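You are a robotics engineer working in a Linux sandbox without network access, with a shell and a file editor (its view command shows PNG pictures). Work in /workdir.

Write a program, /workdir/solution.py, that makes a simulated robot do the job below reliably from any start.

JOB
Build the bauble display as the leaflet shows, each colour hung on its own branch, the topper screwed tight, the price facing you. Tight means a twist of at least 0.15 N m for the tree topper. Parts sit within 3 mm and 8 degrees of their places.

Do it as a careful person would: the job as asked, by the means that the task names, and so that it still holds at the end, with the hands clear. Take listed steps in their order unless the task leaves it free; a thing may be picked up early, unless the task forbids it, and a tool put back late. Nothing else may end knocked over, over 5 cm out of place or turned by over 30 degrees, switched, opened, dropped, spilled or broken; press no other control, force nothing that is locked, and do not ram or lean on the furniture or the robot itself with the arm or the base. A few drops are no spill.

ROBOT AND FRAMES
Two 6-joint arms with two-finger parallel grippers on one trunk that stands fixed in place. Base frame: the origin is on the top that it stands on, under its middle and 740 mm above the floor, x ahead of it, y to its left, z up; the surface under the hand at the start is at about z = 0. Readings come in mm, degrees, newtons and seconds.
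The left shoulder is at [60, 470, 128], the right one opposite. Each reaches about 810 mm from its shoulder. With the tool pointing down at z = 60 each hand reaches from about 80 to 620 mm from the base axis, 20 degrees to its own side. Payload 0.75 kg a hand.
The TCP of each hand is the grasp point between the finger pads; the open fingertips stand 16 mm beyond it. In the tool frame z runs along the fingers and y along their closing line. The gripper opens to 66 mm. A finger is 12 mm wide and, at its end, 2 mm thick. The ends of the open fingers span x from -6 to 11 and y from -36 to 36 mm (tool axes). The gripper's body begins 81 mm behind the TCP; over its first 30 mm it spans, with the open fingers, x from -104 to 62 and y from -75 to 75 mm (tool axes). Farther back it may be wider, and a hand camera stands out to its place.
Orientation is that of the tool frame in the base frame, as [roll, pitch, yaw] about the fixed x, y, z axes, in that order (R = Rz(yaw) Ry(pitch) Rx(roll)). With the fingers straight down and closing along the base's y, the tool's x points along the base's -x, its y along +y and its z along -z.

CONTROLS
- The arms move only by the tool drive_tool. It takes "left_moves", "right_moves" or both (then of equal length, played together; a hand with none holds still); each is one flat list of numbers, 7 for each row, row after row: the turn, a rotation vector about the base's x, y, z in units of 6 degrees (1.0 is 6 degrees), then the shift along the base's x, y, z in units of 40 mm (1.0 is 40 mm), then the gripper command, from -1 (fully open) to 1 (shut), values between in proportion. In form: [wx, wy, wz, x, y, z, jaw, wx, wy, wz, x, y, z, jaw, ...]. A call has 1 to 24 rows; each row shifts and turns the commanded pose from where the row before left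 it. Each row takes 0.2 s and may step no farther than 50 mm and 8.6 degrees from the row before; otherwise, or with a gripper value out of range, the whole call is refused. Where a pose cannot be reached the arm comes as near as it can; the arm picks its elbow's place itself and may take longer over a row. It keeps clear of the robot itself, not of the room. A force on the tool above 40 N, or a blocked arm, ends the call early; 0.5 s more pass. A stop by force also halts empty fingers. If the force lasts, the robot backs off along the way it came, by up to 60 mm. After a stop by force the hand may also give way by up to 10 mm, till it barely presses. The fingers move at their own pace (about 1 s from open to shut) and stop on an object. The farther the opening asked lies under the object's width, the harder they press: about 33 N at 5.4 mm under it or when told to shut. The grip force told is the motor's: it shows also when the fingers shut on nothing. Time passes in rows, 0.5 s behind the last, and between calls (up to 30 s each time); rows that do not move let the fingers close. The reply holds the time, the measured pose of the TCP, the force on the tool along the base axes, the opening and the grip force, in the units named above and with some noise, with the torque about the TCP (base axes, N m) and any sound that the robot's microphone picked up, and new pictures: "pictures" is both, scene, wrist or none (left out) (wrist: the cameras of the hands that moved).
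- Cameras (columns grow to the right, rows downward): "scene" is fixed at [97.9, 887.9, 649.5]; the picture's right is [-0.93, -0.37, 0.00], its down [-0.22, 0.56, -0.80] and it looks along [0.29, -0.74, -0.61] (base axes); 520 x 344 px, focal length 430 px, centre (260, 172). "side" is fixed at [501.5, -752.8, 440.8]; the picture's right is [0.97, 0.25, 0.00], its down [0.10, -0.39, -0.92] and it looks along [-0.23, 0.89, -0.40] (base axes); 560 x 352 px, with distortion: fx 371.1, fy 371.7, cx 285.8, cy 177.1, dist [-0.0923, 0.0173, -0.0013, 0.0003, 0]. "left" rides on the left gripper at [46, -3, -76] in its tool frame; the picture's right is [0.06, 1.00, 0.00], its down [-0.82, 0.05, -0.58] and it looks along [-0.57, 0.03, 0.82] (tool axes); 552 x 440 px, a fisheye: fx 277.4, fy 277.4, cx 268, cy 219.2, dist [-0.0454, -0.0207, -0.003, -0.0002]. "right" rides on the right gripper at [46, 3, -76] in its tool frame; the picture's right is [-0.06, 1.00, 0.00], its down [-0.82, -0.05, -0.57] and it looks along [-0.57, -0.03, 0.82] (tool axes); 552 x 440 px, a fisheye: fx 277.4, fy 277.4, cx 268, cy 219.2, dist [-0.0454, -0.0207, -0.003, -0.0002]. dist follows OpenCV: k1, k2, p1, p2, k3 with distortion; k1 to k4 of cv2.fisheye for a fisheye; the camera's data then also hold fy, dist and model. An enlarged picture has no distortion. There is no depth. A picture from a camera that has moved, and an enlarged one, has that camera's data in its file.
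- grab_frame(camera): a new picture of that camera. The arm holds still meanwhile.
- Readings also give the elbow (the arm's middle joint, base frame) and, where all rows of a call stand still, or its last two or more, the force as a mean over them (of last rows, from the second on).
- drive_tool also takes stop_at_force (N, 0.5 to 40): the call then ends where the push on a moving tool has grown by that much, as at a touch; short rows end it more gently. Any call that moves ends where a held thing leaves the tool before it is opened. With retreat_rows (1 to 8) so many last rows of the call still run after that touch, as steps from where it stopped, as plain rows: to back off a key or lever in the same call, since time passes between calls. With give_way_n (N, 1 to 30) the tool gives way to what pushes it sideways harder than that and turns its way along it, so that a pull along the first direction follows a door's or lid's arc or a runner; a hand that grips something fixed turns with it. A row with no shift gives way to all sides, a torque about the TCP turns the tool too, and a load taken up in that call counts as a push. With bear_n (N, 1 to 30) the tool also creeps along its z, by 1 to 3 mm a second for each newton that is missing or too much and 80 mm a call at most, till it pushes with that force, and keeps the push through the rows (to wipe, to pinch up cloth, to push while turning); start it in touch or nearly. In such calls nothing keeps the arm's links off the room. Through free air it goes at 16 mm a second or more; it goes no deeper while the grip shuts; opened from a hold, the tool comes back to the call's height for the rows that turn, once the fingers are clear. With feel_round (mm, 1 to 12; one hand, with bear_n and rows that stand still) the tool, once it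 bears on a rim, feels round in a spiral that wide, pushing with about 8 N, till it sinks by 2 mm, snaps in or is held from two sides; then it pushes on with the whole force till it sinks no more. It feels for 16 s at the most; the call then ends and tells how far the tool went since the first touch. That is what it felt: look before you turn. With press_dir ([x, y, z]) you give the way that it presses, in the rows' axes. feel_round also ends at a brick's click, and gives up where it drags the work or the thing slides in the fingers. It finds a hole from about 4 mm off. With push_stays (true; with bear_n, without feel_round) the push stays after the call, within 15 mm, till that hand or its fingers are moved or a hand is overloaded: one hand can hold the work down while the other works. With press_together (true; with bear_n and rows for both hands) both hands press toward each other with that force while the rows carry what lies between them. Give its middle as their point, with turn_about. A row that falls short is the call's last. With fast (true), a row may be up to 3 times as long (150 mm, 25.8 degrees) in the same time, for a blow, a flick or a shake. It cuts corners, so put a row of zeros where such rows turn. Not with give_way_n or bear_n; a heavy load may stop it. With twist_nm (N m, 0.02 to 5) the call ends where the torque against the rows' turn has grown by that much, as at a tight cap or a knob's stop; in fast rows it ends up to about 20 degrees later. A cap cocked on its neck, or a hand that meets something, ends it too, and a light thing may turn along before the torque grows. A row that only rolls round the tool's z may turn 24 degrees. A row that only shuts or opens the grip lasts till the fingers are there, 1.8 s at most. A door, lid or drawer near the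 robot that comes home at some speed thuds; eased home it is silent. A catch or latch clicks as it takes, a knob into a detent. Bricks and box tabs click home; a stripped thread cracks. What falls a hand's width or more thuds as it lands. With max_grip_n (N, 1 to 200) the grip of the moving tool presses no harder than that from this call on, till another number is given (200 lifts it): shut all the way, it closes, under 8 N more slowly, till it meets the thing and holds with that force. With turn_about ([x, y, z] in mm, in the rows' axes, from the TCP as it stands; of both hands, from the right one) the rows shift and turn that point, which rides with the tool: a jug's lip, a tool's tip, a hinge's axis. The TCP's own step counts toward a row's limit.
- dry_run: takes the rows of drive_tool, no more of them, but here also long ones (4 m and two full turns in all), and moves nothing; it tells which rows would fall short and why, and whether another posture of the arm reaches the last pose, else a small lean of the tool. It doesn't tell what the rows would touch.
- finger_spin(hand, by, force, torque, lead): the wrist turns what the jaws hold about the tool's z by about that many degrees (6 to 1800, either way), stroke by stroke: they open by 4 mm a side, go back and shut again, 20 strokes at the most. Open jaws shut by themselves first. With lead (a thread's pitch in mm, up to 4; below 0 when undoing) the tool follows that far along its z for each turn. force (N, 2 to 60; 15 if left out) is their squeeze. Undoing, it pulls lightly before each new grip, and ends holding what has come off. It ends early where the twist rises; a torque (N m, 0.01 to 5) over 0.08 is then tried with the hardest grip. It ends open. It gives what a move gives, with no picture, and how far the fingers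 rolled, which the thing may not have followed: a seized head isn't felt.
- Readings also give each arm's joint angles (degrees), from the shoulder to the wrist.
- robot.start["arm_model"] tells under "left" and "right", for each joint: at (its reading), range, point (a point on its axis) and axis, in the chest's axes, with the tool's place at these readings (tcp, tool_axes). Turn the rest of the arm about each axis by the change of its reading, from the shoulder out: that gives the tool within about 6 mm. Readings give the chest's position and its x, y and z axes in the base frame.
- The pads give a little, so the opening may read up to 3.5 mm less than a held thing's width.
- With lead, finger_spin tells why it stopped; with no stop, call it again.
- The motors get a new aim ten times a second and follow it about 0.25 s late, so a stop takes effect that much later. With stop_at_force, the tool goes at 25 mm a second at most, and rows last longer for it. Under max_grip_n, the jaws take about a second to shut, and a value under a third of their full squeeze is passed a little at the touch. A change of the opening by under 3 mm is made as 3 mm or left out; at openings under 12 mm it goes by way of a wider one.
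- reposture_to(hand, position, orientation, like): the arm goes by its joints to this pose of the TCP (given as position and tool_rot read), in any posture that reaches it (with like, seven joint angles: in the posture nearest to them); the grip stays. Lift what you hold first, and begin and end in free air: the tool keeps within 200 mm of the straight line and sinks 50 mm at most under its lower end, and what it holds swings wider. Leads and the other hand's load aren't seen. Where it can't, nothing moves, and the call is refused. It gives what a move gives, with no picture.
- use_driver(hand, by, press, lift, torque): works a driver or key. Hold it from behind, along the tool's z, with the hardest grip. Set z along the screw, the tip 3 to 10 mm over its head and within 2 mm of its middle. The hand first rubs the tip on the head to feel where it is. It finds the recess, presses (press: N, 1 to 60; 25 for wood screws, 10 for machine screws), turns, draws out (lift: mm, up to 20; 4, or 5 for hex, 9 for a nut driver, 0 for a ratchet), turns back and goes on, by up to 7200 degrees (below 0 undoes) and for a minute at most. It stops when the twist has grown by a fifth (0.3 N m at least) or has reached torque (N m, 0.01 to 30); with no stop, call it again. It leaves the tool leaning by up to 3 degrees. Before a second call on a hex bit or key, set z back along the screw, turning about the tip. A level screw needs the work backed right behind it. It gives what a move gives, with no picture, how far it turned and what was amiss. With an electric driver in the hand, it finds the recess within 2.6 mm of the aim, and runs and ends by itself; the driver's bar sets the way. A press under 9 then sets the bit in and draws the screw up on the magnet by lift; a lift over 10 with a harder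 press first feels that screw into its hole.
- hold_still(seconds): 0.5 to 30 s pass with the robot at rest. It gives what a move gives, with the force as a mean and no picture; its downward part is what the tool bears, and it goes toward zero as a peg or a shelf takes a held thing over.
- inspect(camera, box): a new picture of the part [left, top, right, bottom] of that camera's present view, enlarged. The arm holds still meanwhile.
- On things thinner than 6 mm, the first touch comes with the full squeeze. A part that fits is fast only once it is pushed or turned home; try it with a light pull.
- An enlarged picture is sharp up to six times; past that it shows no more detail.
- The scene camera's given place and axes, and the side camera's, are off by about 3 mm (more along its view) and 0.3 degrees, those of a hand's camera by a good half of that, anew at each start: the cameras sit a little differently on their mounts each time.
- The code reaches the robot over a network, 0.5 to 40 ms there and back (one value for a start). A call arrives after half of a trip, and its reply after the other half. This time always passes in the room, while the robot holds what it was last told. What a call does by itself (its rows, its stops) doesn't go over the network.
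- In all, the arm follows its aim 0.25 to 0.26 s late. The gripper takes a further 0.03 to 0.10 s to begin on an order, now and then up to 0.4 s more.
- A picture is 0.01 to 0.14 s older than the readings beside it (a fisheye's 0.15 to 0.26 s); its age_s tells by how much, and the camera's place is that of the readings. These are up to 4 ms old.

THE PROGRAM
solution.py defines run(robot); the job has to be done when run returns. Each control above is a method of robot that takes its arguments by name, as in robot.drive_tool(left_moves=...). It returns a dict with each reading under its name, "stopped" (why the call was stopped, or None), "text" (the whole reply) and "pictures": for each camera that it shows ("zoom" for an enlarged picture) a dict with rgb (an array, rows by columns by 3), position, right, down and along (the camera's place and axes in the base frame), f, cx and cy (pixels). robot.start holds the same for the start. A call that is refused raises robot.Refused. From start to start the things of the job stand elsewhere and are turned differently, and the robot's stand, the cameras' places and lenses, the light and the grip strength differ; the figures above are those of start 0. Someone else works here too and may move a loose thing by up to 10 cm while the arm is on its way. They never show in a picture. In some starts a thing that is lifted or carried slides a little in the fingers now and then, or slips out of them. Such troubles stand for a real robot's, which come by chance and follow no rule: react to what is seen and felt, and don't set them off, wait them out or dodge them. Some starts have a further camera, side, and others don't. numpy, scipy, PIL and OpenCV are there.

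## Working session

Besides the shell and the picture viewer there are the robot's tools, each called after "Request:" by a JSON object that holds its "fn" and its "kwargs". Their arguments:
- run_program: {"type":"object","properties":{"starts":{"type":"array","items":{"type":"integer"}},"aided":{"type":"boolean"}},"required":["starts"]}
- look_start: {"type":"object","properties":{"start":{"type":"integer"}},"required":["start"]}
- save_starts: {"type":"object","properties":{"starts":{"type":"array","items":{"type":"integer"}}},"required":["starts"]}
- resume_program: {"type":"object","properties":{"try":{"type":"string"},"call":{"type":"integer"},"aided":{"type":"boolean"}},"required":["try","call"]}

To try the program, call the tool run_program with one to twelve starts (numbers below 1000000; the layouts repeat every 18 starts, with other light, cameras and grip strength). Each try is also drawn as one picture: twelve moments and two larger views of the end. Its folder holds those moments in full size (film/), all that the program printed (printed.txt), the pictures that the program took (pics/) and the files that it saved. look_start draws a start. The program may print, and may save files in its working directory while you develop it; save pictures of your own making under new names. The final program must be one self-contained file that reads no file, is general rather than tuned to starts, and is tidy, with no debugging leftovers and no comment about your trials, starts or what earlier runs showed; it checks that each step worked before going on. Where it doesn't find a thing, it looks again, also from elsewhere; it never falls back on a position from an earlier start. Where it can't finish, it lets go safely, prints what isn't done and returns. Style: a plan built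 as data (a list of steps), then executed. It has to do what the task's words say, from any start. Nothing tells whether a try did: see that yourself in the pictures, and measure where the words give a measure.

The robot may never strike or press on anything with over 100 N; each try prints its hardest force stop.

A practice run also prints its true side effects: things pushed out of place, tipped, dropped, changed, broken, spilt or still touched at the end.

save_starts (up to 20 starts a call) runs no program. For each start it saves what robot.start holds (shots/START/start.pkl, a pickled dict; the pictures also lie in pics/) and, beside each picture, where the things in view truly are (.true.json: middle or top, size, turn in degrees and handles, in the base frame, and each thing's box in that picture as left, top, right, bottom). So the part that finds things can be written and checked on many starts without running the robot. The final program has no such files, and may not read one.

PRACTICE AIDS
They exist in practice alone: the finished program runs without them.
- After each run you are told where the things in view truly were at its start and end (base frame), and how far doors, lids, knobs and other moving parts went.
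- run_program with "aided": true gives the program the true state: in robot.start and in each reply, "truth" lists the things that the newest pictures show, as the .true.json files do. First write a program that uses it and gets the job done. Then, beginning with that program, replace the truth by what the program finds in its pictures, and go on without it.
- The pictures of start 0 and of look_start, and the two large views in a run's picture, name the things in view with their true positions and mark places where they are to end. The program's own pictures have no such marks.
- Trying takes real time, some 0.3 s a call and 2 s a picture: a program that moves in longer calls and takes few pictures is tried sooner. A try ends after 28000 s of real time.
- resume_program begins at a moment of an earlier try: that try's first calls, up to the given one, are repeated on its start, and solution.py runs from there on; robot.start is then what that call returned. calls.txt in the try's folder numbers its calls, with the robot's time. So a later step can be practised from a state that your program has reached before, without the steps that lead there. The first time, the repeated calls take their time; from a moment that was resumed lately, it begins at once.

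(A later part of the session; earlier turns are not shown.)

```bash
cd /workdir && cat src/d_models.py; cat drop.py
```

```text
# ---------------------------------------------------------------- the hand's shape

WIDEST = 66.0
PAD = np.array([3.4, 0.0, 16.0])
PALM = Body([block((-35, -75, -100), (22, 75, -79)), block((20, -9, -93), (63, 9, -71)),
             block((-105, -28, -150), (-55, 28, -108)), block((-60, -32, -200), (28, 32, -100))], 12)


def finger(sign, width, sections, material=None):
    """A finger from its cross sections: (z, least x, most x, inner y, outer y)."""
    return Solid([(x, sign * (width / 2 + y), z) for z, x0, x1, y0, y1 in sections for x in (x0, x1) for y in (y0, y1)],
                 material, creases=False)


@lru_cache(None)
def fingers(width):
    sections = [(16, -2, 8.5, 0, 2), (-52, -29, 31, 2.5, 25), (-80, -20, 20, 3.5, 25)]
    return Body([finger(sign, width, sections) for sign in (1, -1)], 8)


def fingertips(width):
    return [finger(sign, width, [(16, -1.4, 7.6, 0, 1.6), (0, -7.6, 11, 1.2, 7.2)], "dark") for sign in (1, -1)]


# ---------------------------------------------------------------- the kit

BASE_TOP, POST_TOP, STUD_TOP = 30.0, 269.0, 283.0
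ROD, BEAD = 3.5, 6.0
SLOT = np.array([0.0, -48.0, BASE_TOP])
POST = Body([Solid(np.vstack([rectangle(4, 4, BASE_TOP), rectangle(4, 4, 265), rectangle(2.9, 2.9, POST_TOP)]), "brass", creases=False),
             lathe([(2.9, POST_TOP), (2.9, STUD_TOP - 1.5), (2.0, STUD_TOP)], "brass", 16)])
SLAB = Body([Solid(np.vstack([rectangle(65, 65, 0, 4), rectangle(65, 65, BASE_TOP - 0.1, 4)])),
             Face(rectangle(65, 65, BASE_TOP, 4), (0, 0, 1), "marble"),
             Face(rectangle(15.3, 2.2, BASE_TOP, centre=SLOT[:2]), (0, 0, 1))], 8)


def spun(step, rest=pose(), whole=360):
    return [upright(0, 0, 0, yaw) @ rest for yaw in np.arange(0, whole, step)]


class Grip:
    """The tool's pose on a part that has a point between the pads, some way behind their ends; span is the part's width there."""

    def __init__(self, span, point, azimuth, tilt, depth, roll=0.0, frame=pose()):
        self.tool = frame @ pose(point, pointing(azimuth, tilt) @ rot_z(roll)) @ pose((0, 0, depth) - PAD)
        self.span, self.opening = span, span + (18 if 10 < span < 35 else 13)


def all_round(span, point, depth, attitudes):
    """Grips from every side of a round part, with some pairs of tilt and roll."""
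    return [Grip(span, point, azimuth, tilt, depth, roll) for tilt, roll in attitudes for azimuth in range(0, 360, 10)]


class Kind:
    """Every kind of part tells:

    body: its shapes.
    half: half the length of the post that it covers.
    probes: (material, share, points), where that share of the points shows the material from any side.
    crisp: the share of its outline that a picture may be expected to show.
    slide: how far a picture may move it in the hand without good reason.
    standing, lying: its poses at the origin as it is laid out, and as it may be after a fall.
    plain: how many of its probes and shapes are to be looked for after a fall, if not all.
    symmetries, flips: turns about its upright, and end over end, that leave it the same.
    grips, loose_grips, lying_grips: ways to hold it for fitting it, for standing it elsewhere, and for laying it elsewhere.
    """
    half, crisp, slide, plain, loose_grips, lying_grips = 0.0, 0.6, 3.0, None, [], []
    symmetries, flips = [pose()], [pose()]


class Sleeve(Kind):
    crisp, symmetries, flips = 0.85, spun(10), [pose(), pose(R=rot_x(180))]

    def __init__(self, height):
        self.half = half = height / 2
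        self.body = Body([lathe([(11, -half), (11, half)], "brown"),
                          Face(ring(6.3, half, 16), (0, 0, 1)), Face(ring(6.3, -half, 16), (0, 0, -1))])
        self.probes = [("brown", 0.9, np.vstack([ring(7, z, 4) for z in np.linspace(3 - half, half - 8, 5)]))]
        self.standing, self.lying = [pose((0, 0, half))], spun(15, pose((0, 0, 11), rot_y(90)), 180)
        self.grips = all_round(22, (0, 0, half - 11), 9, [(49, 0)])
        self.loose_grips = all_round(22, (0, 0, half - 11), 7, [(0, 0), (25, 0), (38, 0), (50, 0), (60, 0), (30, 180), (45, 180)])
        self.lying_grips = all_round(22, (0, 0, half - 14), 4, product((30, 45, 60, 75, 90), (0, 180)))
        if height < 50:
            self.lying_grips += [Grip(height, (0, 0, 0), 0, tilt, 3, frame=pose(R=rot_x(90))) for tilt in range(0, 360, 15)]


class Branch(Kind):
    half, crisp, symmetries = 7.0, 0.75, spun(180)
    standing = lying = spun(2, pose((0, 0, 7)), 180)

    def __init__(self, hangers):
        beads = np.array([(side * (x + d), 0, 0) for side in (1, -1) for x in hangers for d in (-13, 13)], float)
        self.end = beads[:, 0].max()
        shapes = [block((-12, -12, -7), (12, 12, 7), "green")] + [Rod((12 * s, 0, 0), (self.end * s, 0, 0), ROD, "green") for s in (1, -1)]
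        shapes += [ball(bead, BEAD, "bead") for bead in beads] + [Face(rectangle(4.15, 4.15, z), (0, 0, z / 7)) for z in (7, -7)]
        self.body = Body(shapes)
        rod = [(side * x, 0, 0) for side in (1, -1) for x in (20, *hangers)]
        self.probes = [("green", 0.9, np.vstack([rectangle(8, 8, 3), rod])), ("wood", 0.9, beads)]
        self.grips = [Grip(24, (-5, 0, 3.5), 0, 47, 6, frame=end) for end in self.symmetries]
        self.deep_grips = [Grip(24, (0, 0, 0), 0, 48, 11, frame=end) for end in self.symmetries]
        self.loose_grips = [Grip(24, (0, 0, 3.5), 0, tilt, 6, frame=end) for end in self.symmetries for tilt in (0, 15, 30, 45)]
        self.loose_grips += [Grip(2 * ROD, (x, 0, 0), 0, tilt, 2.5, frame=end @ pose(R=rot_x(aside)))
                             for end in self.symmetries for x in (-24, 24) for aside in (20, -20) for tilt in (0, 20)]


class Topper(Kind):
    body = Body([lathe([(12, 0), (12, 10), (8, 12.5)], "brass"),
                 lathe([(8, 12.5), (14, 18), (16.7, 26), (15, 33.5), (5, 47.3)], "brass", 20),
                 lathe([(5, 47.3), (7.3, 52.5), (3.9, 58)], "brass", 16), lathe([(3.9, 58), (0.9, 82)], "brass", 12)])
    probes = [("brass", 0.85, np.vstack([ring(8, 4, 4), ring(12, 26, 6), [(0, 0, 40), (0, 0, 52), (0, 0, 62)]]))]
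    standing, lying, symmetries = [pose()], spun(15, pose((-26, 0, 12), rot_y(80))), spun(10)
    grips = all_round(33, (0, 0, 27), 10, [(32, 0)])
    loose_grips = all_round(33, (0, 0, 27), 8, [(0, 0), (20, 0), (45, 0), (60, 0), (20, 180), (32, 180), (45, 180)])
    lying_grips = all_round(33, (0, 0, 27), 6, product(range(20, 145, 20), (0, 180)))


ANY_WAY = np.array([pose(R=R) for R in Rotation.random(40000, random_state=0).as_matrix()])
ARC = np.array([0.0, 0.0, 51.0])
HOOK = np.array([(x, 0, z) for x, z in [(0, 26), (0, 32.5), (-7.5, 40.5), (-7.5, 51), (-5.3, 56.3), (0, 58.5),
                                        (5.3, 56.3), (7.5, 51), (7.5, 49.3)]])
WIRE = along_edges(np.vstack([(0, 0, 20), HOOK[:-1]]), HOOK, 3.0)[0]


class Bauble(Kind):
    """Its hook opens toward +x."""
    slide, standing = 0.4, [upright(0, 0, 27, 90)]
    plain, lying = 1, [pose((0, 0, 24))]
    grips = [Grip(1.6, ARC, 180, tilt, 0.5) for tilt in (41, 38, 44, 48, 53)]
    loose_grips = [Grip(40, (0, 0, 0), 0, 0, 6, frame=T) for T in ANY_WAY[:8000]]

    def __init__(self, colour):
        shapes = [ball((0, 0, 0), 20, "mirror"), lathe([(7.2, 18.5), (6, 26.2)], "brass", 12)]
        self.body = Body(shapes + [Rod(a, b, 0.8, "brass") for a, b in zip(HOOK, HOOK[1:])])
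        self.probes = [(colour, 0.7 if colour == "red" else 0.5, np.vstack([ring(14, 0, 12), ring(8, -8, 4)])),
                       ("brass", 0.5, np.vstack([ring(4, 25, 6), ring(5, 21, 6)]))]


TAB = 8.0


class Tag(Kind):
    """Its price is on the side of -y, and its cut edges are dark."""
    plate = rectangle(29, 16, 0, 4, (0, TAB + 16))[:, [0, 2, 1]]
    top = [(x * s, y * s, z) for s in (1, -1) for x, y, z in ((25, -2, 40), (28.8, -2, 37.4), (28.8, 2, 37.4), (25, 2, 40))]
    body = Body([Solid(np.vstack([plate - (0, 2, 0), plate + (0, 2, 0)])), block((-15, -2, 0), (15, 2, TAB)),
                 Face(plate - (0, 2, 0), (0, -1, 0), "plywood"), Face(plate + (0, 2, 0), (0, 1, 0), "plywood"),
                 Face(top, (0, 0, 1))])
    probes = [("reddish", 0.3, np.array(list(product(range(-16, 17, 4), [-2.0], (19, 24, 29))))),
              ("plywood", 0.9, np.array([(x, -2, z) for x in (-25, 25) for z in (14, 24, 34)] + [(x, -2, 37.5) for x in (-15, 0, 15)]))]
    standing = spun(10, pose((0, 0, 4.5)))
    lying = [T for face in (90, -90) for T in spun(10, pose((0, 0, 2), rot_x(face)) @ pose((0, 0, -24)))]
    grips = [Grip(4, (-8, 0, 21), 0, tilt, 8, roll, end) for end, tilt, roll in product(spun(180), (28, 34, 22, 40), (0, 180))]


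KIT = [("longest branch", Branch((65, 122)), 1), ("long branch", Branch((98,)), 1),
       ("short branch", Branch((74,)), 1), ("shortest branch", Branch((50,)), 1),
       ("long sleeve", Sleeve(75), 1), ("short sleeve", Sleeve(36), 3), ("topper", Topper(), 1),
       ("pink bauble", Bauble("pink"), 2), ("red bauble", Bauble("red"), 4), ("blue bauble", Bauble("blue"), 2),
       ("gold bauble", Bauble("gold"), 2), ("price tag", Tag(), 1)]


class Thing:
    """A part, with what is known of its pose: its place in the room, in the hand, or its seat on the base.

    home is the place where it was laid out, goal the seat that it is being brought to, and
    tried lists the hand's poses in which it has been reached for.
    """

    def __init__(self, name, kind):
        self.name, self.kind, self.body, self.tried = name, kind, kind.body, []
        self.place = self.in_hand = self.seat = self.home = self.goal = None

    @property
    def lost(self):
        return self.place is None and self.in_hand is None


SPOTS = np.array(list(product(np.arange(30, 580, 2.5), np.arange(-320, 560, 2.5))))


def candidates(pictures, kind, most, fallen):
    """Poses at which some pictures may show a kind of part, each with its picture, its probes and how well its edges show."""
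    ways = [(kind.standing, kind.probes, kind.body.shapes, [5, 5, 1.5, 0.3, 0.3, 12])]
    if fallen:
        ways.append((kind.lying, kind.probes[:kind.plain], kind.body.shapes[:kind.plain], [10, 10, 10, 5, 5, 12]))
    for picture, (rests, probes, shapes, spread) in product(pictures, ways):
        for guess in sightings(picture, probes, rests, SPOTS, most):
            if isinstance(kind, Tag) and carry(inverse(guess), picture.camera[:3, 3])[1] > 0:
                guess = guess @ upright(0, -4, 0, 180)
            place, fit = fit_body([picture], shapes, guess, spread, reaches=(6, 4, 2.5, 2))
            yield place, picture, probes, fit.support[0] / kind.crisp * picture.share_in_view(kind.body.cloud_at(place)[:, :3])


def fit_hook(pictures, thing, cover):
    """The pose of a bauble whose ball is about where it is thought to be."""
    places = pose(thing.place[:3, 3]) @ ANY_WAY[ANY_WAY[:, 2, 2] > -0.6]
    score = np.prod([likeness(picture, [("near brass", 1, WIRE)], places) for picture in pictures], axis=0)
    fits = []
    for _ in range(6):
        guess = places[score.argmax()]
        score[(places[:, :3, :3] * guess[:3, :3]).sum((1, 2)) > 1 + 2 * np.cos(np.radians(35))] = 0
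        fits.append(fit_body(pictures, thing.body.shapes, guess, [4, 4, 4, 6, 6, 6], cover, reaches=(14, 10, 6, 4, 2.5, 2)))
    return max(fits, key=lambda found: np.dot(found[1].support, found[1].counts))[0]


def recognise(pictures, things, fallen=False):
    """Gives a place to each lost thing that some pictures show well enough; the surest ones claim their pixels first."""
    def take(thing, place):
        thing.place = place
        for picture in pictures:
            picture.claim(thing.body.shapes, place)

    for thing in things:
        if thing.place is not None:
            take(thing, thing.place)
    offers = {}
    for least, thing in product((0.9, 0.75, 0.6), things):
        if not thing.lost:
            continue
        kind = thing.kind
        if kind not in offers:
            offers[kind] = list(candidates(pictures, kind, 3 + sum(other.lost and other.kind is kind for other in things), fallen))
        rated = [(edges * min(1, likeness(picture, probes, place[None])[0]) ** 2, place) for place, picture, probes, edges in offers[kind]]
        for score, place in sorted(rated, key=lambda pair: -pair[0]):
            cloud = kind.body.cloud_at(place)
            if score > least and all(other.body.gap(other.place, cloud) > -3 for other in things if other.place is not None):
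                take(thing, place)
                break
RES=('040_start2676','ready'); UPTO=1; SEED=3
WHICH=lambda t:True
DROPPED=set(); ARMED=[0]; DICE=np.random.default_rng(SEED)
_tr=Arm.travel; _dr=Arm.drive
def _drop(s):
    DROPPED.add(s.held); ARMED[0]=0; note('DROP',s.held.name,(s.tool@s.held.in_hand)[:3,3])
    s.opening=s.grip.opening; _dr(s,[],3); s.opening=0; _dr(s,[],1); _dr(s,[],3)
def travel(s,tool,room):
    ARMED[0]=bool(s.held and WHICH(s.held) and s.held not in DROPPED)
    _tr(s,tool,room)
    if ARMED[0]: _drop(s)
def drive(s,aims,rest=0,**o):
    if ARMED[0] and len(aims)>3 and DICE.random()<0.6:
        _dr(s,aims[:DICE.integers(2,len(aims))]); _drop(s)
    return _dr(s,aims,rest,**o)
Arm.travel=travel; Arm.drive=drive
def run(robot):
    robot=Rec(robot)
    try:
        if RES:
            c=restore(robot,*RES); n=0 if RES[1]=='ready' else int(RES[1][1:])
            for t in c.things: t.home=t.place if t.home is None else t.home
        else: c,n=Cell(robot),0
        del PLAN[UPTO:]
        build(c,list(PLAN[n:]))
    except Exception: print(traceback.format_exc()[-700:])
    finally: save(robot)
_lo=Cell.loose
Cell.loose=lambda s,n:[t for t in _lo(s,n) if t in DROPPED] or _lo(s,n)
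```

```bash
cd /workdir && cat src/e_arm.py; cat t90.py; cat exp_common.py
```

```text
# ---------------------------------------------------------------- the room

class Trouble(Exception):
    """Something did not go as it should."""


class BadGrip(Trouble):
    """The hand has to put down what it holds, and take it anew."""

    def __init__(self, arm):
        super().__init__("the %s does not sit well in the %s hand" % (arm.held.name, arm.side))


class Lost(Trouble):
    """A thing has been looked for everywhere in vain."""


# A ValueError comes from a fit to a picture that shows too little.
MISHAPS = (Trouble, ValueError)


class Room:
    """What an arm has to keep clear of: a floor, large bodies with flat faces, and a cloud."""

    def __init__(self, floor, slabs, clouds):
        self.floor, self.slabs = floor, slabs
        self.cloud = np.vstack(clouds + [body.cloud_at(place) for body, place in slabs])

    def gaps(self, body, place):
        """The distances of a body from the floor and from all else."""
        own = body.cloud_at(place)
        return (own[:, 2] - own[:, 3]).min() - self.floor, min(body.gap(place, self.cloud), *(slab.gap(at, own) for slab, at in self.slabs))


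PEDESTAL = Rod((0, 0, 0), (0, 0, 120), 72).cloud(20)


def limbs(side, q):
    points = chain(side, q)[1]
    return [Rod(points[1], points[2], 50), Rod(points[2], points[3], 38)]


def gaps(side, q, room, width, load=None):
    """The room to spare round each piece of an arm in a posture; load is a body with its pose in the hand."""
    tool, links = forward(side, q), limbs(side, q)
    own = np.vstack([PEDESTAL + [*SHOULDER[side][:2], 0, 0], links[0].cloud(20)])
    found = [*room.gaps(fingers(round(width)), tool), *np.subtract(room.gaps(PALM, tool), 5), PALM.gap(tool, own)]
    found += [(link.distance(room.cloud[:, :3]) - room.cloud[:, 3]).min() - 15 for link in links]
    if load:
        found += [*room.gaps(load[0], tool @ load[1]), load[0].gap(tool @ load[1], own)]
    return np.array(found)


def sweep(side, a, b):
    """About how far the hand's farthest point goes between two postures."""
    d = difference(forward(side, b), forward(side, a))
    return max(np.linalg.norm(d[:3]) + 2.6 * np.linalg.norm(d[3:]), 3 * np.abs(b - a).max())


class Route:
    """Finds postures that lead from a start to a goal. The room to spare has to grow with the distance from them, up to a margin."""

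    def __init__(self, side, start, goal, room_at, margin, growth):
        self.side, self.start, self.goal, self.room_at, self.margin, self.growth = side, start, goal, room_at, margin, growth
        self.ends, self.dice = [(end, room_at(end) - 1.5) for end in (start, goal)], np.random.default_rng(0)

    def clear(self, q):
        needed = [np.minimum(spare + 0.3 * far, max(spare.min(), 2) + self.growth * far)
                  for end, spare in self.ends for far in [sweep(self.side, end, q)]]
        return np.all(self.room_at(q) >= np.minimum(self.margin, np.minimum(*needed)))

    def free(self, *way):
        steps = np.vstack([np.linspace(a, b, 2 + int(sweep(self.side, a, b) / 14))[1:] for a, b in zip(way, way[1:])])
        return all(map(self.clear, steps[np.argsort(np.arange(len(steps)) * 0.618 % 1)]))

    def stray(self, near, size, drift):
        """A posture at random round another one, or None."""
        q = joints_for(self.side, nudged(forward(self.side, near), size * self.dice.normal([*drift, 0, 0, 0], [40, 40, 40, 8, 8, 8])), near)
        return q if to_limits(q) > 4 and q[2] > JOINT_LOW[2] + 10 else None

    def branch(self, tree, q):
        for way in sorted(tree, key=lambda way: np.abs(way[-1] - q) @ [6, 6, 6, 3, 3, 2])[:2]:
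            if self.free(way[-1], q):
                tree.append(way + [q])
                return tree[-1]

    def find(self, rise):
        """A way, found by growing a tree from each end, toward the shoulder and upward, or None."""
        if self.free(self.start, self.goal):
            return [self.start, self.goal]
        trees = [[self.start]], [[self.goal]]
        for k in range(700):
            near = self.start + (self.goal - self.start) * self.dice.choice([0, 1, self.dice.random()])
            drift = 25 * unit(SHOULDER[self.side] - forward(self.side, near)[:3, 3]) + [0, 0, rise]
            q = self.stray(near, 0.3 + self.dice.random() * min(3, k / 25), drift)
            ways = [self.branch(tree, q) for tree in trees] if q is not None and self.room_at(q).min() > self.margin / 2 else [None]
            if all(ways):
                return self.pruned(ways[0] + ways[1][-2::-1])

    def cost(self, *way):
        """Grows with a way's length, and with the height from which a load would fall."""
        return sum(sweep(self.side, a, b) * max(130, forward(self.side, q)[2, 3]) ** 2 for a, b in zip(way, way[1:]) for q in (a, b))

    def pruned(self, way):
        for i in range(len(way) - 2, 0, -1):
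            if self.cost(way[i - 1], way[i + 1]) < 1.15 * self.cost(*way[i - 1:i + 2]) and self.free(way[i - 1], way[i + 1]):
                del way[i]
        return way

    def lowered(self, way):
        """A shorter and lower way, found by trying small changes."""
        way = [q for a, b in zip(way, way[1:]) for q in (a, (a + b) / 2)] + way[-1:]
        for size, i in product(np.linspace(1, 0.3, 50), range(1, len(way) - 1)):
            before, now, after = way[i - 1:i + 2]
            q = self.stray(now + self.dice.random() * 0.25 * (before + after - 2 * now), size, (0, 0, 0))
            if q is not None and self.cost(before, q, after) < 0.98 * self.cost(before, now, after) and self.free(before, q, after):
                way[i] = q
        return self.pruned(way)


# ---------------------------------------------------------------- an arm with its camera

class Arm:
    """Poses here are true ones: the joints' readings are corrected by calibrated offsets."""

    def __init__(self, cell, side):
        self.cell, self.side = cell, side
        self.offsets, self.views, self.opening, self.trace = np.zeros(6), [], WIDEST, []
        self.held, self.grip, self.taken, self.pinch = None, None, pose(), 0.0
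        self.read = read_joints(side, cell.reply)
        self.trail = Trail(side)
        self.aim = self.trail.aim(self.read)
        start = cell.reply["pictures"][side]
        self.tint = table_tint(start["rgb"])
        self.lens = Picture(start, self.tint)
        self.mount = self.seen_mount = self.told_mount = inverse(forward(side, self.read)) @ self.lens.camera

    @property
    def q(self):
        return self.read + self.offsets

    @property
    def tool(self):
        return forward(self.side, self.q)

    @property
    def width(self):
        return self.cell.reply[self.side + "_grip_width"]

    @property
    def load(self):
        return self.held and (self.held.body, self.held.in_hand)

    def cloud(self):
        return np.vstack([PALM.cloud_at(self.tool), fingers(round(self.width)).cloud_at(self.tool)] +
                         [limb.cloud(20) for limb in limbs(self.side, self.q)])

    def posture(self, tool, near=None):
        q = joints_for(self.side, tool, near)
        return q if to_limits(q) > 0 else None

    def spare(self, tools, room, width, load=None):
        """The least room round the arm, and in its joints, in some poses of its tool."""
        least = np.inf
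        for q in map(self.posture, tools):
            if q is None or least < -20:
                return -99.0
            least = min(least, gaps(self.side, q, room, width, load).min(), 4 * to_limits(q) - 4)
        return least

    def drive(self, aims, rest=0, **options):
        """Plays commanded poses as rows. Tells whether they ran to their end."""
        jaw = 1 - 2 * float(np.clip(self.opening, 0, WIDEST)) / WIDEST
        aims = list(aims) + [aims[-1] if aims else self.aim] * rest
        for first in range(0, len(aims), 24):
            part = [self.aim] + aims[first:first + 24]
            steps = [difference(b, a) for a, b in zip(part, part[1:])]
            rows = [float(x) for d in steps for x in (*d[3:] / 6, *d[:3] / 40, jaw)]
            reply = self.cell.call("drive_tool", **{self.side + "_moves": rows}, **options)
            short = any("out of reach" in key for key in reply)
            self.aim = self.trail.aim(self.read) if short else forward(self.side, self.read) if reply["stopped"] else part[-1]
            if self.held and self.width < self.pinch / 2:
                raise Trouble("the %s has slipped out of the %s hand" % (self.held.name, self.side))
            if short or reply["stopped"]:
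                note("STOP", short, reply["stopped"])
                self.trail.age(0, 1000)
                return False
        return True

    def follow(self, postures, stride=30.0, rest=0, free=True, **options):
        """Goes through postures, commanding ahead of each joint by its friction and its sag.

        In free air, the miss at the end tells where the command really lies.
        """
        aims, start, here, step = [], self.q, self.q, np.zeros(6)
        for q in postures:
            step = q - here
            self.trail.push = np.where(np.abs(step) > 0.04, np.sign(step), self.trail.push)
            for between in np.linspace(here, q, 1 + int(np.ceil(sweep(self.side, here, q) / stride + 1e-6)))[1:]:
                aim, last = self.trail.aim(between - self.offsets), (aims or [self.aim])[-1]
                d = difference(aim, last)
                count = int(max(np.linalg.norm(d[:3]) / 48, np.linalg.norm(d[3:]) / 8.4)) + 1
                aims += [nudged(last, d * (k + 1) / count) for k in range(count)]
            here = q
        arrived = self.drive(aims, rest, **options)
        moved = np.abs(self.q - start)
        self.trail.age(moved.max(), 1)
        if arrived and free:
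            self.trail.learn(self.read, self.aim, np.abs(step) > np.where(moved > 0.12, 0.04, 0.25))
        return arrived

    def straight(self, start, end, near):
        """Postures along a straight line of the tool, or None where it leaves the arm's reach."""
        d, postures = difference(end, start), []
        for t in np.linspace(0, 1, 2 + int(np.linalg.norm(d * [1, 1, 1, 2, 2, 2]) / 20))[1:]:
            near = self.posture(nudged(start, d * t), near)
            if near is None:
                return None
            postures.append(near)
        return postures

    def move(self, tool, stride=12.0, **options):
        postures = self.straight(self.tool, tool, self.q)
        if postures is None:
            raise Trouble("a place is out of the %s hand's reach" % self.side)
        self.trace.append(self.tool)
        return self.follow(postures, stride, **options)

    def retrace(self):
        """Backs out of close quarters by the way that the hand came in."""
        for tool in self.trace[::-1]:
            self.move(tool, 8, free=False)
        self.trace = []

    def settle(self, tool, point=PAD, within=np.inf):
        """Creeps up to a pose in free air, so that no joint has to turn back, and mends a small miss at a point of the hand."""
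        way = difference(self.tool, tool)
        left = np.linalg.norm(way[:3])
        for short in [d for d in (7, 3) if left > d + 3]:
            self.move(nudged(tool, way * short / left), 6)
        for _ in range(4):
            self.move(tool, 6)
            miss = carry(tool, point) - carry(self.tool, point)
            if not within < np.linalg.norm(miss) < 8:
                break
        return miss

    def travel(self, tool, room):
        """Goes to a pose by a way that keeps clear of everything."""
        goal = self.posture(tool)
        if goal is None:
            raise Trouble("a place is out of the %s hand's reach" % self.side)
        width = max(self.width, self.opening)
        for margin, growth in ((20, 0.12), (14, 0.05), (8, 0.02)):
            route = Route(self.side, self.q, goal, lambda q: gaps(self.side, q, room, width, self.load), margin, growth)
            way = self.held and route.find(8) or route.find(35)
            if way:
                break
        else:
            raise Trouble("there is no free way for the %s hand" % self.side)
        note("TIGHT WAY", margin) if margin < 20 else None
        self.trace = []
        if self.held and len(way) > 2:
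            way = route.lowered(way)
        for q in way[1:]:
            ease = q + (self.q - q) * min(1, 15 / (sweep(self.side, self.q, q) + 1e-6))
            if not self.follow([ease, (ease + q) / 2, q], 40):
                raise Trouble("the %s hand was stopped on its way" % self.side)

    def open_to(self, width):
        self.opening = width
        self.drive([], 1)

    def close(self, force=200):
        self.opening = 0.0
        self.drive([], 1, max_grip_n=force)
        self.drive([], 2)
        self.pinch = self.width

    def pinches(self):
        """Whether the opening suits the grip; the pads give a little."""
        return -5.5 < self.width - self.grip.span < 2.5 and self.width >= self.pinch / 2

    def release(self, place, opening=None):
        """Opens the hand on what it holds, which is then at some place, or lost."""
        self.held.place, self.held.in_hand, self.held = place, None, None
        self.open_to(opening or self.grip.opening)

    def view(self, point, distance, azimuth, tilt, above=0.1):
        """The tool's pose from which its camera has a point ahead, a little clear of the fingers."""
        R = pointing(azimuth, tilt)
        camera = pose(R=R) @ self.mount
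        return pose(point - camera[:3, 3] - distance * unit(camera[:3, 2] - above * camera[:3, 1]), R)

    def zoom(self, points, margin=15):
        """An enlarged picture that takes in some points of the room, once the arm has come to rest."""
        self.cell.call("hold_still", seconds=0.7)
        uv = self.lens.project(carry(inverse(self.tool @ self.mount), points))
        low = np.clip(uv.min(0) - margin, 0, self.lens.size - 60)
        high = np.clip(uv.max(0) + margin, low + 60, self.lens.size)
        data = self.cell.call("inspect", camera=self.side, box=[int(x) for x in (*low, *high)])["pictures"]["zoom"]
        self.read = joints_for(self.side, camera_pose(data) @ inverse(self.told_mount), self.read)
        return Picture(data, self.tint, self.tool @ self.mount, [(fingers(round(self.width + 1)).shapes, inverse(self.mount), 1.0)])

    def calibrate_mount(self):
        """Finds where the camera sits from where it sees the open fingertips."""
        tips = fingertips(self.width)
        picture = self.zoom(carry(self.tool, np.vstack([tip.corners for tip in tips])))
        fit = Fit(lambda x: [(picture, [(tips, inverse(shifted(self.told_mount, x)))], [])], [2.5] * 3, slide=30)
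        if fit.support[0] > 0.2:
            self.mount = self.seen_mount = shifted(self.told_mount, fit.x)

    def misses(self, base):
        """How far, in units of their doubt, the arm's views of the base lie from a place of it."""
        return np.ravel([weights @ difference(camera @ inverse(forward(self.side, read + self.offsets) @ self.mount) @ base, seen)
                         for read, camera, seen, weights in self.views])
# feasibility of every bauble place for base poses
import pickle,sys,os,numpy as np
from mock import Mock
G={}; exec(compile(open(os.environ.get('SRC','final_c.py')).read(),'s','exec'),G); globals().update({k:v for k,v in G.items() if not k.startswith("__")})
LAY=pickle.load(open('layouts.pkl','rb'))
def built(k,base,upto=None):
    m=Mock(k,G); c=Cell(m); c.base=base
    for t,p in zip(c.things,LAY[k][1]): t.place=t.home=p
    c.leaflet = pose((max(0, c.loose("price tag")[0].place[0, 3] + 40 - LEAFLET.low[0]), 0, 0))
    for a in (c.left,c.right): a.read=joints_for(a.side,PARKED[a.side])
    for s in PLAN[:upto or 12]:
        if s.action in (slot_in,slide_on,tighten):
            t=c.loose(s.part)[0]; t.goal=s.where; c.seat(t)
    return c
def rate(args):
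    k,x,y,yaw=args; c=built(k,upright(x,y,0,yaw)); out=[]
    for s in PLAN:
        if s.action is hang:
            t=c.loose(s.part)[0]; b=c.fitted(s.where[0]); X=s.where[1]
            r=[choose_facing(c,t,b,X,inverse(g.tool)) for g in t.kind.grips]; best=max(r)
            out.append(best[0]); t.goal=inverse(c.base)@by_rod(b,X,best[1],BORNE); c.seat(t)
    return '%d %3d %3d %4d: '%args+' '.join('%5.1f'%v for v in out)
if __name__=='__main__':
    from multiprocessing import Pool
    jobs=[(16,x,y,yaw) for x,y in ((357,145),(375,151)) for yaw in range(-145,-89,5)]
    for r in Pool(2).imap(rate,jobs): print(r,flush=True)

import pickle,sys,time,traceback
LOG=[]
class Rec:
    def __init__(s,robot): s.r=robot; s.start=robot.start; s.Refused=robot.Refused; LOG.append(('start',{},robot.start))
    def __getattr__(s,n):
        def f(**k):
            r=getattr(s.r,n)(**k); LOG.append((n,k,{a:b for a,b in r.items() if a not in('pictures','truth')}))
            return r
        return f
np.set_printoptions(precision=1,suppress=True,linewidth=200)
MATCHES=[]; PICS=[]; FITS=[]; STATES={}; LAST=[None]; BASECALL=[0]
_pi=Picture.__init__
def _rec(self,data,tint,camera=None,cover=()):
    _pi(self,data,tint,camera,cover); self.index=len(PICS); PICS.append((dict(data,rgb=cv2.imencode('.jpg',data['rgb'],[1,94,cv2.IMWRITE_JPEG_SAMPLING_FACTOR,cv2.IMWRITE_JPEG_SAMPLING_FACTOR_444])[1]),tint,self.camera,[(p,m) for s,p,m in cover],LAST[0]))
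Picture.__init__=_rec
_call=Cell.call
def _c(self,control,**k):
    r=_call(self,control,**k); LAST[0]=(control,k.get('camera'),self.reply['left_grip_width'],self.reply['right_grip_width'],len(LOG)-1); return r
Cell.call=_c
NOTES=open('notes.txt','w')
def ncall(): return BASECALL[0]+len(LOG)-1
def note(*a):
    out=[]
    if a[0]=='match': MATCHES.append((a[2].index,a[1],a[4],a[5],a[6],a[7]))
    if a[0]=='match': a=(a[0],a[1],[a[2]],a[3],difference(a[4],a[5]))
    if a[0]=='post': a=(a[0],a[1],a[2],difference(a[3],a[4]))
    for x in a:
        if isinstance(x,list) and x and isinstance(x[0],Picture): out.append('pic'+','.join(str(p.index) for p in x))
        elif isinstance(x,Fit):
            out.append('sup '+','.join('%.2f/%d'%sc for sc in zip(x.support,x.counts))); i=0
            for o,pl in zip(getattr(x,'outlines',[]),x.places(x.x)):
                if len(o.uv): FITS.append((o.picture.index,o.pixels(pl),x.found[i:i+len(o.uv)])); i+=len(o.uv)
        elif isinstance(x,float): out.append('%.1f'%x)
        elif isinstance(x,(list,np.ndarray)): out.append('['+' '.join('%.1f'%v for v in np.ravel(x))+']')
        else: out.append(str(x))
    print(ncall(),*out,file=NOTES,flush=True)
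def state(c):
    return dict(leaflet=c.leaflet,base=c.base,things=[(t.place,t.in_hand,t.seat) for t in c.things],more=[(t.home,t.goal) for t in c.things],n=ncall(),n0=BASECALL[0],
        arms={a.side:dict(offsets=a.offsets,opening=a.opening,pinch=a.pinch,grip=a.grip and dict(tool=a.grip.tool,span=a.grip.span,opening=a.grip.opening),aim=a.aim,trail=(a.trail.push.copy(),a.trail.state.copy(),a.trail.doubt.copy()),tint=a.tint,mount=a.mount,told_mount=a.told_mount,held=a.held and c.things.index(a.held)) for a in (c.left,c.right)})
def mark(c,name): STATES[name]=state(c); note('== mark',name)
def restore(robot,run,name):
    import glob
    S,first=pickle.load(open(glob.glob('/workdir/runs/%s/states.pkl'%run)[0],'rb')); S=S[name]
    Cell.prepare=lambda s:None
    now=robot.start; robot.start=first; c=Cell(robot); c.reply=now; BASECALL[0]=S['n']
    c.base=S['base']; c.leaflet=S.get('leaflet',pose())
    for t,x in zip(c.things,S.get('more',[])): t.home,t.goal=x
    for t,x in zip(c.things,S['things']): t.place,t.in_hand,t.seat=x
    for a in (c.left,c.right):
        d=dict(S['arms'][a.side]); tr=d.pop('trail'); a.trail.push,a.trail.state,a.trail.doubt=tr if tr[1].shape==(18,) else (tr[0],np.r_[tr[1].T.ravel(),np.zeros(6)],a.trail.doubt); g=d.pop('grip',None); a.grip=g and type('G',(),g)(); a.__dict__.update(d); a.held=None if a.held is None else c.things[a.held]; a.read=read_joints(a.side,now)
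    return c
def save(robot,extra=None):
    pickle.dump(LOG,open('log.pkl','wb')); pickle.dump((PICS,dict(extra or {},fits=FITS,matches=MATCHES)),open('pics.pkl','wb')); pickle.dump((STATES,robot.start),open('states.pkl','wb'))
def named(c,name): return [t for t in c.things if t.name==name and t.seat is None]
_ND=[0]
_print=print
def print(*a,**k):
    if a and str(a[0])=='Not done:':
        _ND[0]+=1
        if _ND[0]>1: return
    _print(*a,**k)
```

```bash
cd /workdir && cat src/c_vision.py; ls shots | head -40 | tr '\n' ' '; cat runs/064_start13958/pics/1299_zoom.json
```

```text
# ---------------------------------------------------------------- pictures

def ramp(x, zero, one):
    return np.clip((x - zero) / (one - zero), 0, 1)


# How much a pixel looks like each material, from its redness u, blueness v and lightness l,
# all as logarithms and measured against the table top.
MATERIALS = {
    "brass": lambda u, v, l: ramp(v, -0.27, -0.5) * ramp(u, -0.05, 0.08) * ramp(u, 0.9, 0.7),
    "near brass": lambda u, v, l: ramp(cv2.GaussianBlur(MATERIALS["brass"](u, v, l), (0, 0), 5), 0, 0.3),
    "green": lambda u, v, l: ramp(u, -0.05, -0.25) * ramp(v, 0.1, -0.03),
    "brown": lambda u, v, l: (ramp(u, 0.04, 0.11) * ramp(u, 0.55, 0.4) * ramp(u + v, -0.08, -0.02) * ramp(v, 0.08, 0.0)
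                              * ramp(l, -0.1, -0.4)),
    "wood": lambda u, v, l: ramp(u, 0.03, 0.09) * ramp(u, 0.45, 0.3) * ramp(v, -0.06, -0.15) * ramp(v, -0.55, -0.4) * ramp(l, -0.7, -0.3),
    "bead": lambda u, v, l: ramp(u, 0.03, 0.09) * ramp(u, 0.45, 0.3) * ramp(v, -0.06, -0.15) * ramp(v, -0.55, -0.4) * ramp(l, -1.6, -1.1),
    "marble": lambda u, v, l: ramp(l + 3 * v, -0.2, 0.5) * ramp(np.abs(u), 0.1, 0.05),
    "red": lambda u, v, l: ramp(u, 0.45, 0.75) * ramp(v - 0.2 * u, 0.08, -0.04),
    "pink": lambda u, v, l: ramp(u, 0.2, 0.4) * ramp(v - 0.2 * u, -0.04, 0.08),
    "blue": lambda u, v, l: ramp(u, -0.05, -0.25) * ramp(v, 0.05, 0.2),
    "gold": lambda u, v, l: ramp(u, -0.05, 0.0) * ramp(u, 0.14, 0.09) * ramp(v, -0.03, -0.07) * ramp(v, -0.4, -0.3) * ramp(l, -1.2, -0.8),
    "plywood": lambda u, v, l: ramp(u, 0.04, 0.12) * ramp(u, 0.6, 0.45) * ramp(v, -0.03, -0.12) * ramp(v, -0.55, -0.4),
    "reddish": lambda u, v, l: ramp(u, 0.3, 0.55),
    "mirror": lambda u, v, l: np.maximum(ramp(u, 0.5, 0.7), ramp(u, -0.1, -0.3) * ramp(v, 0.05, 0.2)),
    "dark": lambda u, v, l: ramp(l, 0.2, -2.0),
}


def table_tint(rgb):
    """The colour of the table and the wall, which fill most of a wide picture."""
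    c = rgb[::3, ::3].reshape(-1, 3) + 1.0
    u, v = np.log(c[:, 0] / c[:, 1]), np.log(c[:, 2] / c[:, 1])
    plain = (c[:, 1] > 60) & (c.max(1) < 248) & (np.abs(u) < 0.3) & (v > -0.45) & (v < 0.1)
    return np.exp([np.median(u[plain]), 0, np.median(v[plain])])


def hues(colour, blown):
    """The redness, blueness and lightness of each pixel. A yellowish pixel whose red or green is blown out is warmer than it shows."""
    red, green, blue = np.log(colour + 6).transpose(2, 0, 1)
    u, v = red - green, blue - green
    v += 0.6 * blown[..., 1] * np.minimum(v, 0)
    u += blown[..., 0] * np.maximum(np.clip(-0.6 * v, 0, 0.2) - u, 0)
    plain = (np.abs(u) < 0.04) & (np.abs(v) < 0.04) & (green > np.log(70))
    return u, v, green - (np.median(green[plain]) if plain.mean() > 0.05 else np.log(140))


def sample(image, uv):
    xy = np.ascontiguousarray(uv, np.float32).reshape(-1, uv.shape[-2], 2)
    out = [cv2.remap(image, xy[k:k + 30000], None, cv2.INTER_LINEAR, borderMode=cv2.BORDER_REPLICATE) for k in range(0, len(xy), 30000)]
    return np.concatenate(out).reshape(uv.shape[:-1] + image.shape[2:])


def camera_pose(data):
    axes = np.array([data["right"], data["down"], data["along"]], float).T
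    return pose(data["position"], Rotation.from_matrix(axes).as_matrix())


def in_sight(eye, points, cover):
    """Which of some points an eye sees past some cover, given as (shapes, place, margin)."""
    clear = np.ones(len(points), bool)
    for shapes, place, margin in cover:
        back = inverse(place)
        there = carry(back, points)
        for shape in shapes:
            clear[clear] = ~shape.hides(carry(back, eye), there[clear], margin)
    return clear


class Picture:
    """A picture with its lens, its camera's pose, and what of the robot covers part of it."""

    def __init__(self, data, tint, camera=None, cover=()):
        self.camera, self.cover = camera_pose(data) if camera is None else camera, list(cover)
        self.f, self.centre = data["f"], np.array([data["cx"], data["cy"]]) - 0.5
        self.dist = data["dist"] if data.get("model") == "fisheye" else None
        rgb = cv2.GaussianBlur(data["rgb"].astype(np.float32), (0, 0), 0.7)
        self.colour, self.size = rgb / tint.astype(np.float32), np.array(rgb.shape[1::-1])
        blown = ramp(rgb, 243, 252)
        self.features = hues(self.colour, blown)
        # Pale wood may be blown out to white altogether.
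        self.maps = {"wood": np.maximum(MATERIALS["wood"](*self.features), blown[..., 1]).astype(np.float32)}
        self.unclaimed = np.ones(rgb.shape[:2], np.float32)

    def material(self, name):
        if name not in self.maps:
            self.maps[name] = MATERIALS[name](*self.features).astype(np.float32)
        return self.maps[name]

    def bent(self, angle):
        return angle * (1 + sum(k * angle ** (2 * i + 2) for i, k in enumerate(self.dist)))

    def project(self, points):
        """Pixels of points given in the camera's frame."""
        if self.dist is None:
            return self.centre + self.f * points[:, :2] / np.maximum(points[:, 2:], 1e-3)
        r = np.linalg.norm(points[:, :2], axis=1, keepdims=True) + 1e-9
        return self.centre + self.f * points[:, :2] / r * self.bent(np.minimum(np.arctan2(r, points[:, 2:]), 1.3))

    def shows(self, points, border=4):
        uv = self.project(points)
        return (unit(points)[:, 2] > 0.5) & np.all((uv > border) & (uv < self.size - 1 - border), axis=1)

    def share_in_view(self, points):
        """The share of some points of the room that lie in the picture, clear of the robot."""
        points = carry(inverse(self.camera), points)
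        return (self.shows(points) & in_sight(np.zeros(3), points, self.cover)).mean()

    def claim(self, shapes, place):
        """Marks the pixels of a thing that has been found, so that they don't count for another."""
        seen = inverse(self.camera) @ place
        for shape in shapes:
            points = carry(seen, shape.outline(inverse(seen)[:3, 3], 4.0)[0])
            if len(points) > 2 and points[:, 2].min() > 20:
                hull = cv2.convexHull(np.round(self.project(points)).astype(np.int32))
                cv2.fillConvexPoly(self.unclaimed, hull, 0)
                cv2.polylines(self.unclaimed, [hull], True, 0, 7)


# ---------------------------------------------------------------- fitting shapes to pictures

class Outline:
    """Points on the edges of a body that a picture should show."""

    def __init__(self, picture, shapes, place, others, gap=4.0):
        eye = inverse(place)[:3, 3]
        parts, names = [], []
        for shape in shapes:
            if shape.material is None:
                continue
            spacing = max(0.15, gap * np.linalg.norm(shape.a.reshape(-1, 3).mean(0) - eye) / picture.f)
            points, tangents, out, rim = shape.outline(eye, spacing)
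            keep = picture.shows(carry(place, points))
            for other in shapes:
                if other is not shape and keep.any():
                    beyond = (rim[keep, None] & (other.material == shape.material)) * (points[keep] - eye)
                    keep[keep] = ~other.hides(eye, points[keep] + beyond, -0.05)
            parts.append(np.c_[points, tangents, out, rim][keep])
            names += [shape.material] * int(keep.sum())
        table = np.vstack(parts)
        keep = in_sight(np.zeros(3), carry(place, table[:, :3]), others)
        table, self.names = table[keep], np.array(names)[keep]
        self.picture, self.points, self.rim = picture, table[:, :3], table[:, 9] > 0
        self.uv = self.pixels(place)
        self.tolerance = np.clip(0.3 * picture.f / np.linalg.norm(self.points - eye, axis=1), 1, 2)
        along = unit(self.pixels(place, 0.05 * table[:, 3:6]) - self.uv)
        self.normals = along[:, ::-1] * [1, -1]
        self.normals *= np.where(((self.pixels(place, 0.05 * table[:, 6:9]) - self.uv) * self.normals).sum(1) < 0, -1, 1)[:, None]

    def pixels(self, place, offset=0.0):
        return self.picture.project(carry(place, self.points + offset))

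    def edges(self, reach):
        """For each point the offset of the likeliest edge along its normal, and a weight."""
        steps = np.arange(-reach - 3, reach + 3.1, 0.5)
        uv = self.uv[:, None] + steps[:, None] * self.normals[:, None]
        side = self.normals[:, None, ::-1] * [1.2, -1.2]
        colour = sum(sample(self.picture.colour, uv + k * side) for k in (-1, 0, 1)) / 3
        change = np.linalg.norm(colour[:, 2:] - colour[:, :-2], axis=2)
        slope, level = change[:, 4:-4], colour[:, 6:-6].mean(2) + 25
        peak = (slope[:, 1:-1] >= slope[:, :-2]) & (slope[:, 1:-1] > slope[:, 2:])
        trust = ramp(slope[:, 1:-1] / level, 0.015, 0.09) * peak
        for name in set(self.names):
            rows = self.names == name
            m = sample(self.picture.material(name), uv[rows])
            inner, outer = m[:, 2:-10], m[:, 10:-2]
            if name in ("dark", "marble"):
                trust[rows] *= ramp(inner - outer, 0.0, 0.1)
            elif name == "plywood":
                trust[rows] *= 0.3 + 0.7 * inner
            elif name == "mirror":
                trust[rows] = (ramp((slope[:, 1:-1] - change[:, 10:]) / level, 0.01, 0.06) * peak)[rows] * (1 - 0.9 * outer)
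            else:
                trust[rows] *= np.where(self.rim[rows, None], 0.15 * inner + 0.85 * ramp(inner - outer, 0, 0.4), np.minimum(inner, outer))
        offsets = steps[6:-6]
        score = trust * np.exp(-0.8 * (offsets / reach) ** 2) * (slope[:, 1:-1] / (slope.max(1, keepdims=True) + 1e-6)) ** 0.3
        rows, best = np.arange(len(score)), score.argmax(1)
        a, b, c = slope[rows, best], slope[rows, best + 1], slope[rows, best + 2]
        return offsets[best] + 0.25 * np.clip((c - a) / (2 * b - a - c + 1e-6), -1, 1), trust[rows, best]

    def slide(self, reach, turns=(0,)):
        """The shift and turn in the picture that best lays the outline on its materials."""
        blur = max(1.5, reach / 16)
        grid = np.array(list(product(np.arange(-reach, reach + 1, blur), repeat=2)))
        chosen = np.flatnonzero(self.rim)[::max(1, int(self.rim.sum()) // 150)]
        middle, best = self.uv.mean(0), (-np.inf, self.uv)
        slopes = {}
        for name in set(self.names[chosen]):
            smooth = cv2.GaussianBlur(self.picture.material(name), (0, 0), blur)
            slopes[name] = np.dstack(np.gradient(smooth)[::-1])
        for angle in turns:
            R = rot_z(angle)[:2, :2]
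            uv, score = middle + (self.uv - middle) @ R.T, np.zeros(len(grid))
            for name, slope in slopes.items():
                rows = chosen[self.names[chosen] == name]
                score -= (sample(slope, uv[rows] + grid[:, None]) * (self.normals[rows] @ R.T)).sum((1, 2))
            score *= 1 - 0.15 * (grid ** 2).sum(1) / reach ** 2
            if score.max() > best[0]:
                best = (score.max(), uv + grid[score.argmax()])
        return best[1]


class Fit:
    """Finds the numbers x for which layout(x) explains some pictures.

    layout(x) lists, for each picture, (picture, targets, cover): targets are (shapes, place) pairs to
    be matched, cover are (shapes, place, margin) that may hide them; a place is in the camera's frame.
    """

    def __init__(self, layout, spread, start=0.0, slide=0, turns=(0,), reaches=(10, 6, 4, 2.5, 2)):
        spread = np.asarray(spread, float)
        self.layout, self.prior = layout, np.linalg.inv(spread) if spread.ndim == 2 else np.diag(spread ** -2.0)
        self.x, self.information = np.zeros(len(spread)) + start, self.prior
        self.support, self.counts = [], []
        if slide:
            outlines, slopes = self.linear()
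            for outline, J in zip(outlines, slopes):
                if outline.rim.sum() > 10:
                    moved = (outline.slide(slide, turns) - outline.uv).ravel()
                    A, w = J.reshape(-1, len(self.x)), 3.0 / len(J)
                    self.information = self.information + w * A.T @ A
                    self.x = self.x + np.linalg.solve(self.information, w * A.T @ (moved - A @ self.x))
        for reach in reaches:
            self.refine(reach)

    def places(self, x):
        return [place for _, targets, _ in self.layout(x) for _, place in targets]

    def linear(self):
        outlines = [Outline(picture, shapes, place, [(s, p, 0.3) for k, (s, p) in enumerate(targets) if k != i] + list(cover))
                    for picture, targets, cover in self.layout(self.x) for i, (shapes, place) in enumerate(targets)]
        varied = [self.places(self.x + 0.01 * e) for e in np.eye(len(self.x))]
        return outlines, [np.stack([o.pixels(v[k]) - o.uv for v in varied], axis=2) / 0.01 for k, o in enumerate(outlines)]

    def refine(self, reach):
        self.outlines, slopes = self.linear()
        self.counts = [len(o.uv) for o in self.outlines]
        self.support = [0.0] * len(self.counts)
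        if not sum(self.counts):
            return
        A = np.vstack([np.einsum("nk,nkx->nx", o.normals, J) for o, J in zip(self.outlines, slopes)])
        offsets, trust = np.hstack([o.edges(reach) for o in self.outlines if len(o.uv)])
        step = np.zeros(len(self.x))
        for scale in np.geomspace(reach, max(0.5, reach / 5), 6):
            w = trust / (1 + ((offsets - A @ step) / scale) ** 2) ** 2 / max(1.5, reach / 2) ** 2
            self.information = self.prior + (A.T * w) @ A
            step = np.linalg.solve(self.information, (A.T * w) @ offsets - self.prior @ self.x)
        self.x = self.x + step
        self.found = (np.abs(offsets - A @ step) < np.hstack([o.tolerance for o in self.outlines])) & (trust > 0.25)
        self.support = [part.mean() if len(part) else 0.0 for part in np.split(self.found, np.cumsum(self.counts)[:-1])]


def fit_body(pictures, shapes, place, spread, cover=(), **options):
    """The pose near a guess at which some shapes lie on their edges in some pictures."""
    eyes = [inverse(picture.camera) for picture in pictures]
    hidden = [picture.cover + [(other, eye @ at, 0.5) for other, at in cover] for picture, eye in zip(pictures, eyes)]
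    fit = Fit(lambda x: [(picture, [(shapes, eye @ nudged(place, x))], others) for picture, eye, others in zip(pictures, eyes, hidden)],
              spread, **options)
    return nudged(place, fit.x), fit


def best_fit(pictures, shapes, place, spread, cover, slide, enough, turns=(0,)):
    """Like fit_body, but where too little of the outline is found it tries again from farther off."""
    fits = []
    for options in (dict(), dict(slide=slide / 2, turns=turns), dict(slide=slide, turns=turns)):
        fits.append(fit_body(pictures, shapes, place, spread, cover, reaches=(14, 10, 6, 4, 2.5, 2), **options))
        if min(fits[-1][1].support) > enough:
            break
    return max(fits, key=lambda found: np.dot(found[1].support, found[1].counts))


def likeness(picture, probes, places):
    """For each of some poses, how well a part's probes show their materials."""
    seen, score = inverse(picture.camera) @ places, 1.0
    for material, share, points in probes:
        points = (points @ seen[:, :3, :3].transpose(0, 2, 1) + seen[:, None, :3, 3]).reshape(-1, 3)
        values = sample(picture.material(material) * picture.unclaimed, picture.project(points).reshape(len(places), -1, 2))
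        score = score * (values * picture.shows(points).reshape(values.shape)).mean(1) / share
    return score


def sightings(picture, probes, rests, spots, most):
    """The likeliest poses of a part that rests in one of some ways at one of some spots."""
    material, _, points = probes[0]
    places = np.tile(rests[0], (len(spots), 1, 1))
    places[:, :2, 3] += spots
    core = carry(inverse(rests[0]), ring(5, 0, 5) + [0, 0, carry(rests[0], points)[:, 2].mean()])
    spots = spots[likeness(picture, [(material, 1, core)], places) > 0.1]
    if not len(spots):
        return []
    places = np.tile(np.array(rests), (len(spots), 1, 1, 1))
    places[:, :, :2, 3] += spots[:, None]
    places = places.reshape(-1, 4, 4)
    score = np.hstack([likeness(picture, probes, part) for part in np.array_split(places, 1 + len(places) // 20000)])
    found = []
    while score.max() > 0.35 and len(found) < most:
        near = np.linalg.norm(places[:, :2, 3] - places[score.argmax(), :2, 3], axis=1) < 20
        best = np.flatnonzero(near & (score > 0.93 * score.max()))
        found.append(places[best[np.linalg.norm(places[best, :2, 3] - places[best, :2, 3].mean(0), axis=1).argmin()]])
        score[near] = 0
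    return found
0 1 10 11 12 13 14 15 16 17 2 3 3009 4 5 50001 50002 50003 50004 50005 50006 50007 50008 50009 50010 50011 50012 50013 50014 50015 50016 50017 50018 50019 6 60001 60002 60003 60004 60005 {"position": [335.2, 333.4, 383.6], "right": [0.9456, 0.3253, 0.0148], "down": [0.2237, -0.6817, 0.6965], "along": [0.2366, -0.6553, -0.7174], "f": 408.4, "cx": 281.3, "cy": 338.6, "age_s": 0.199}
```

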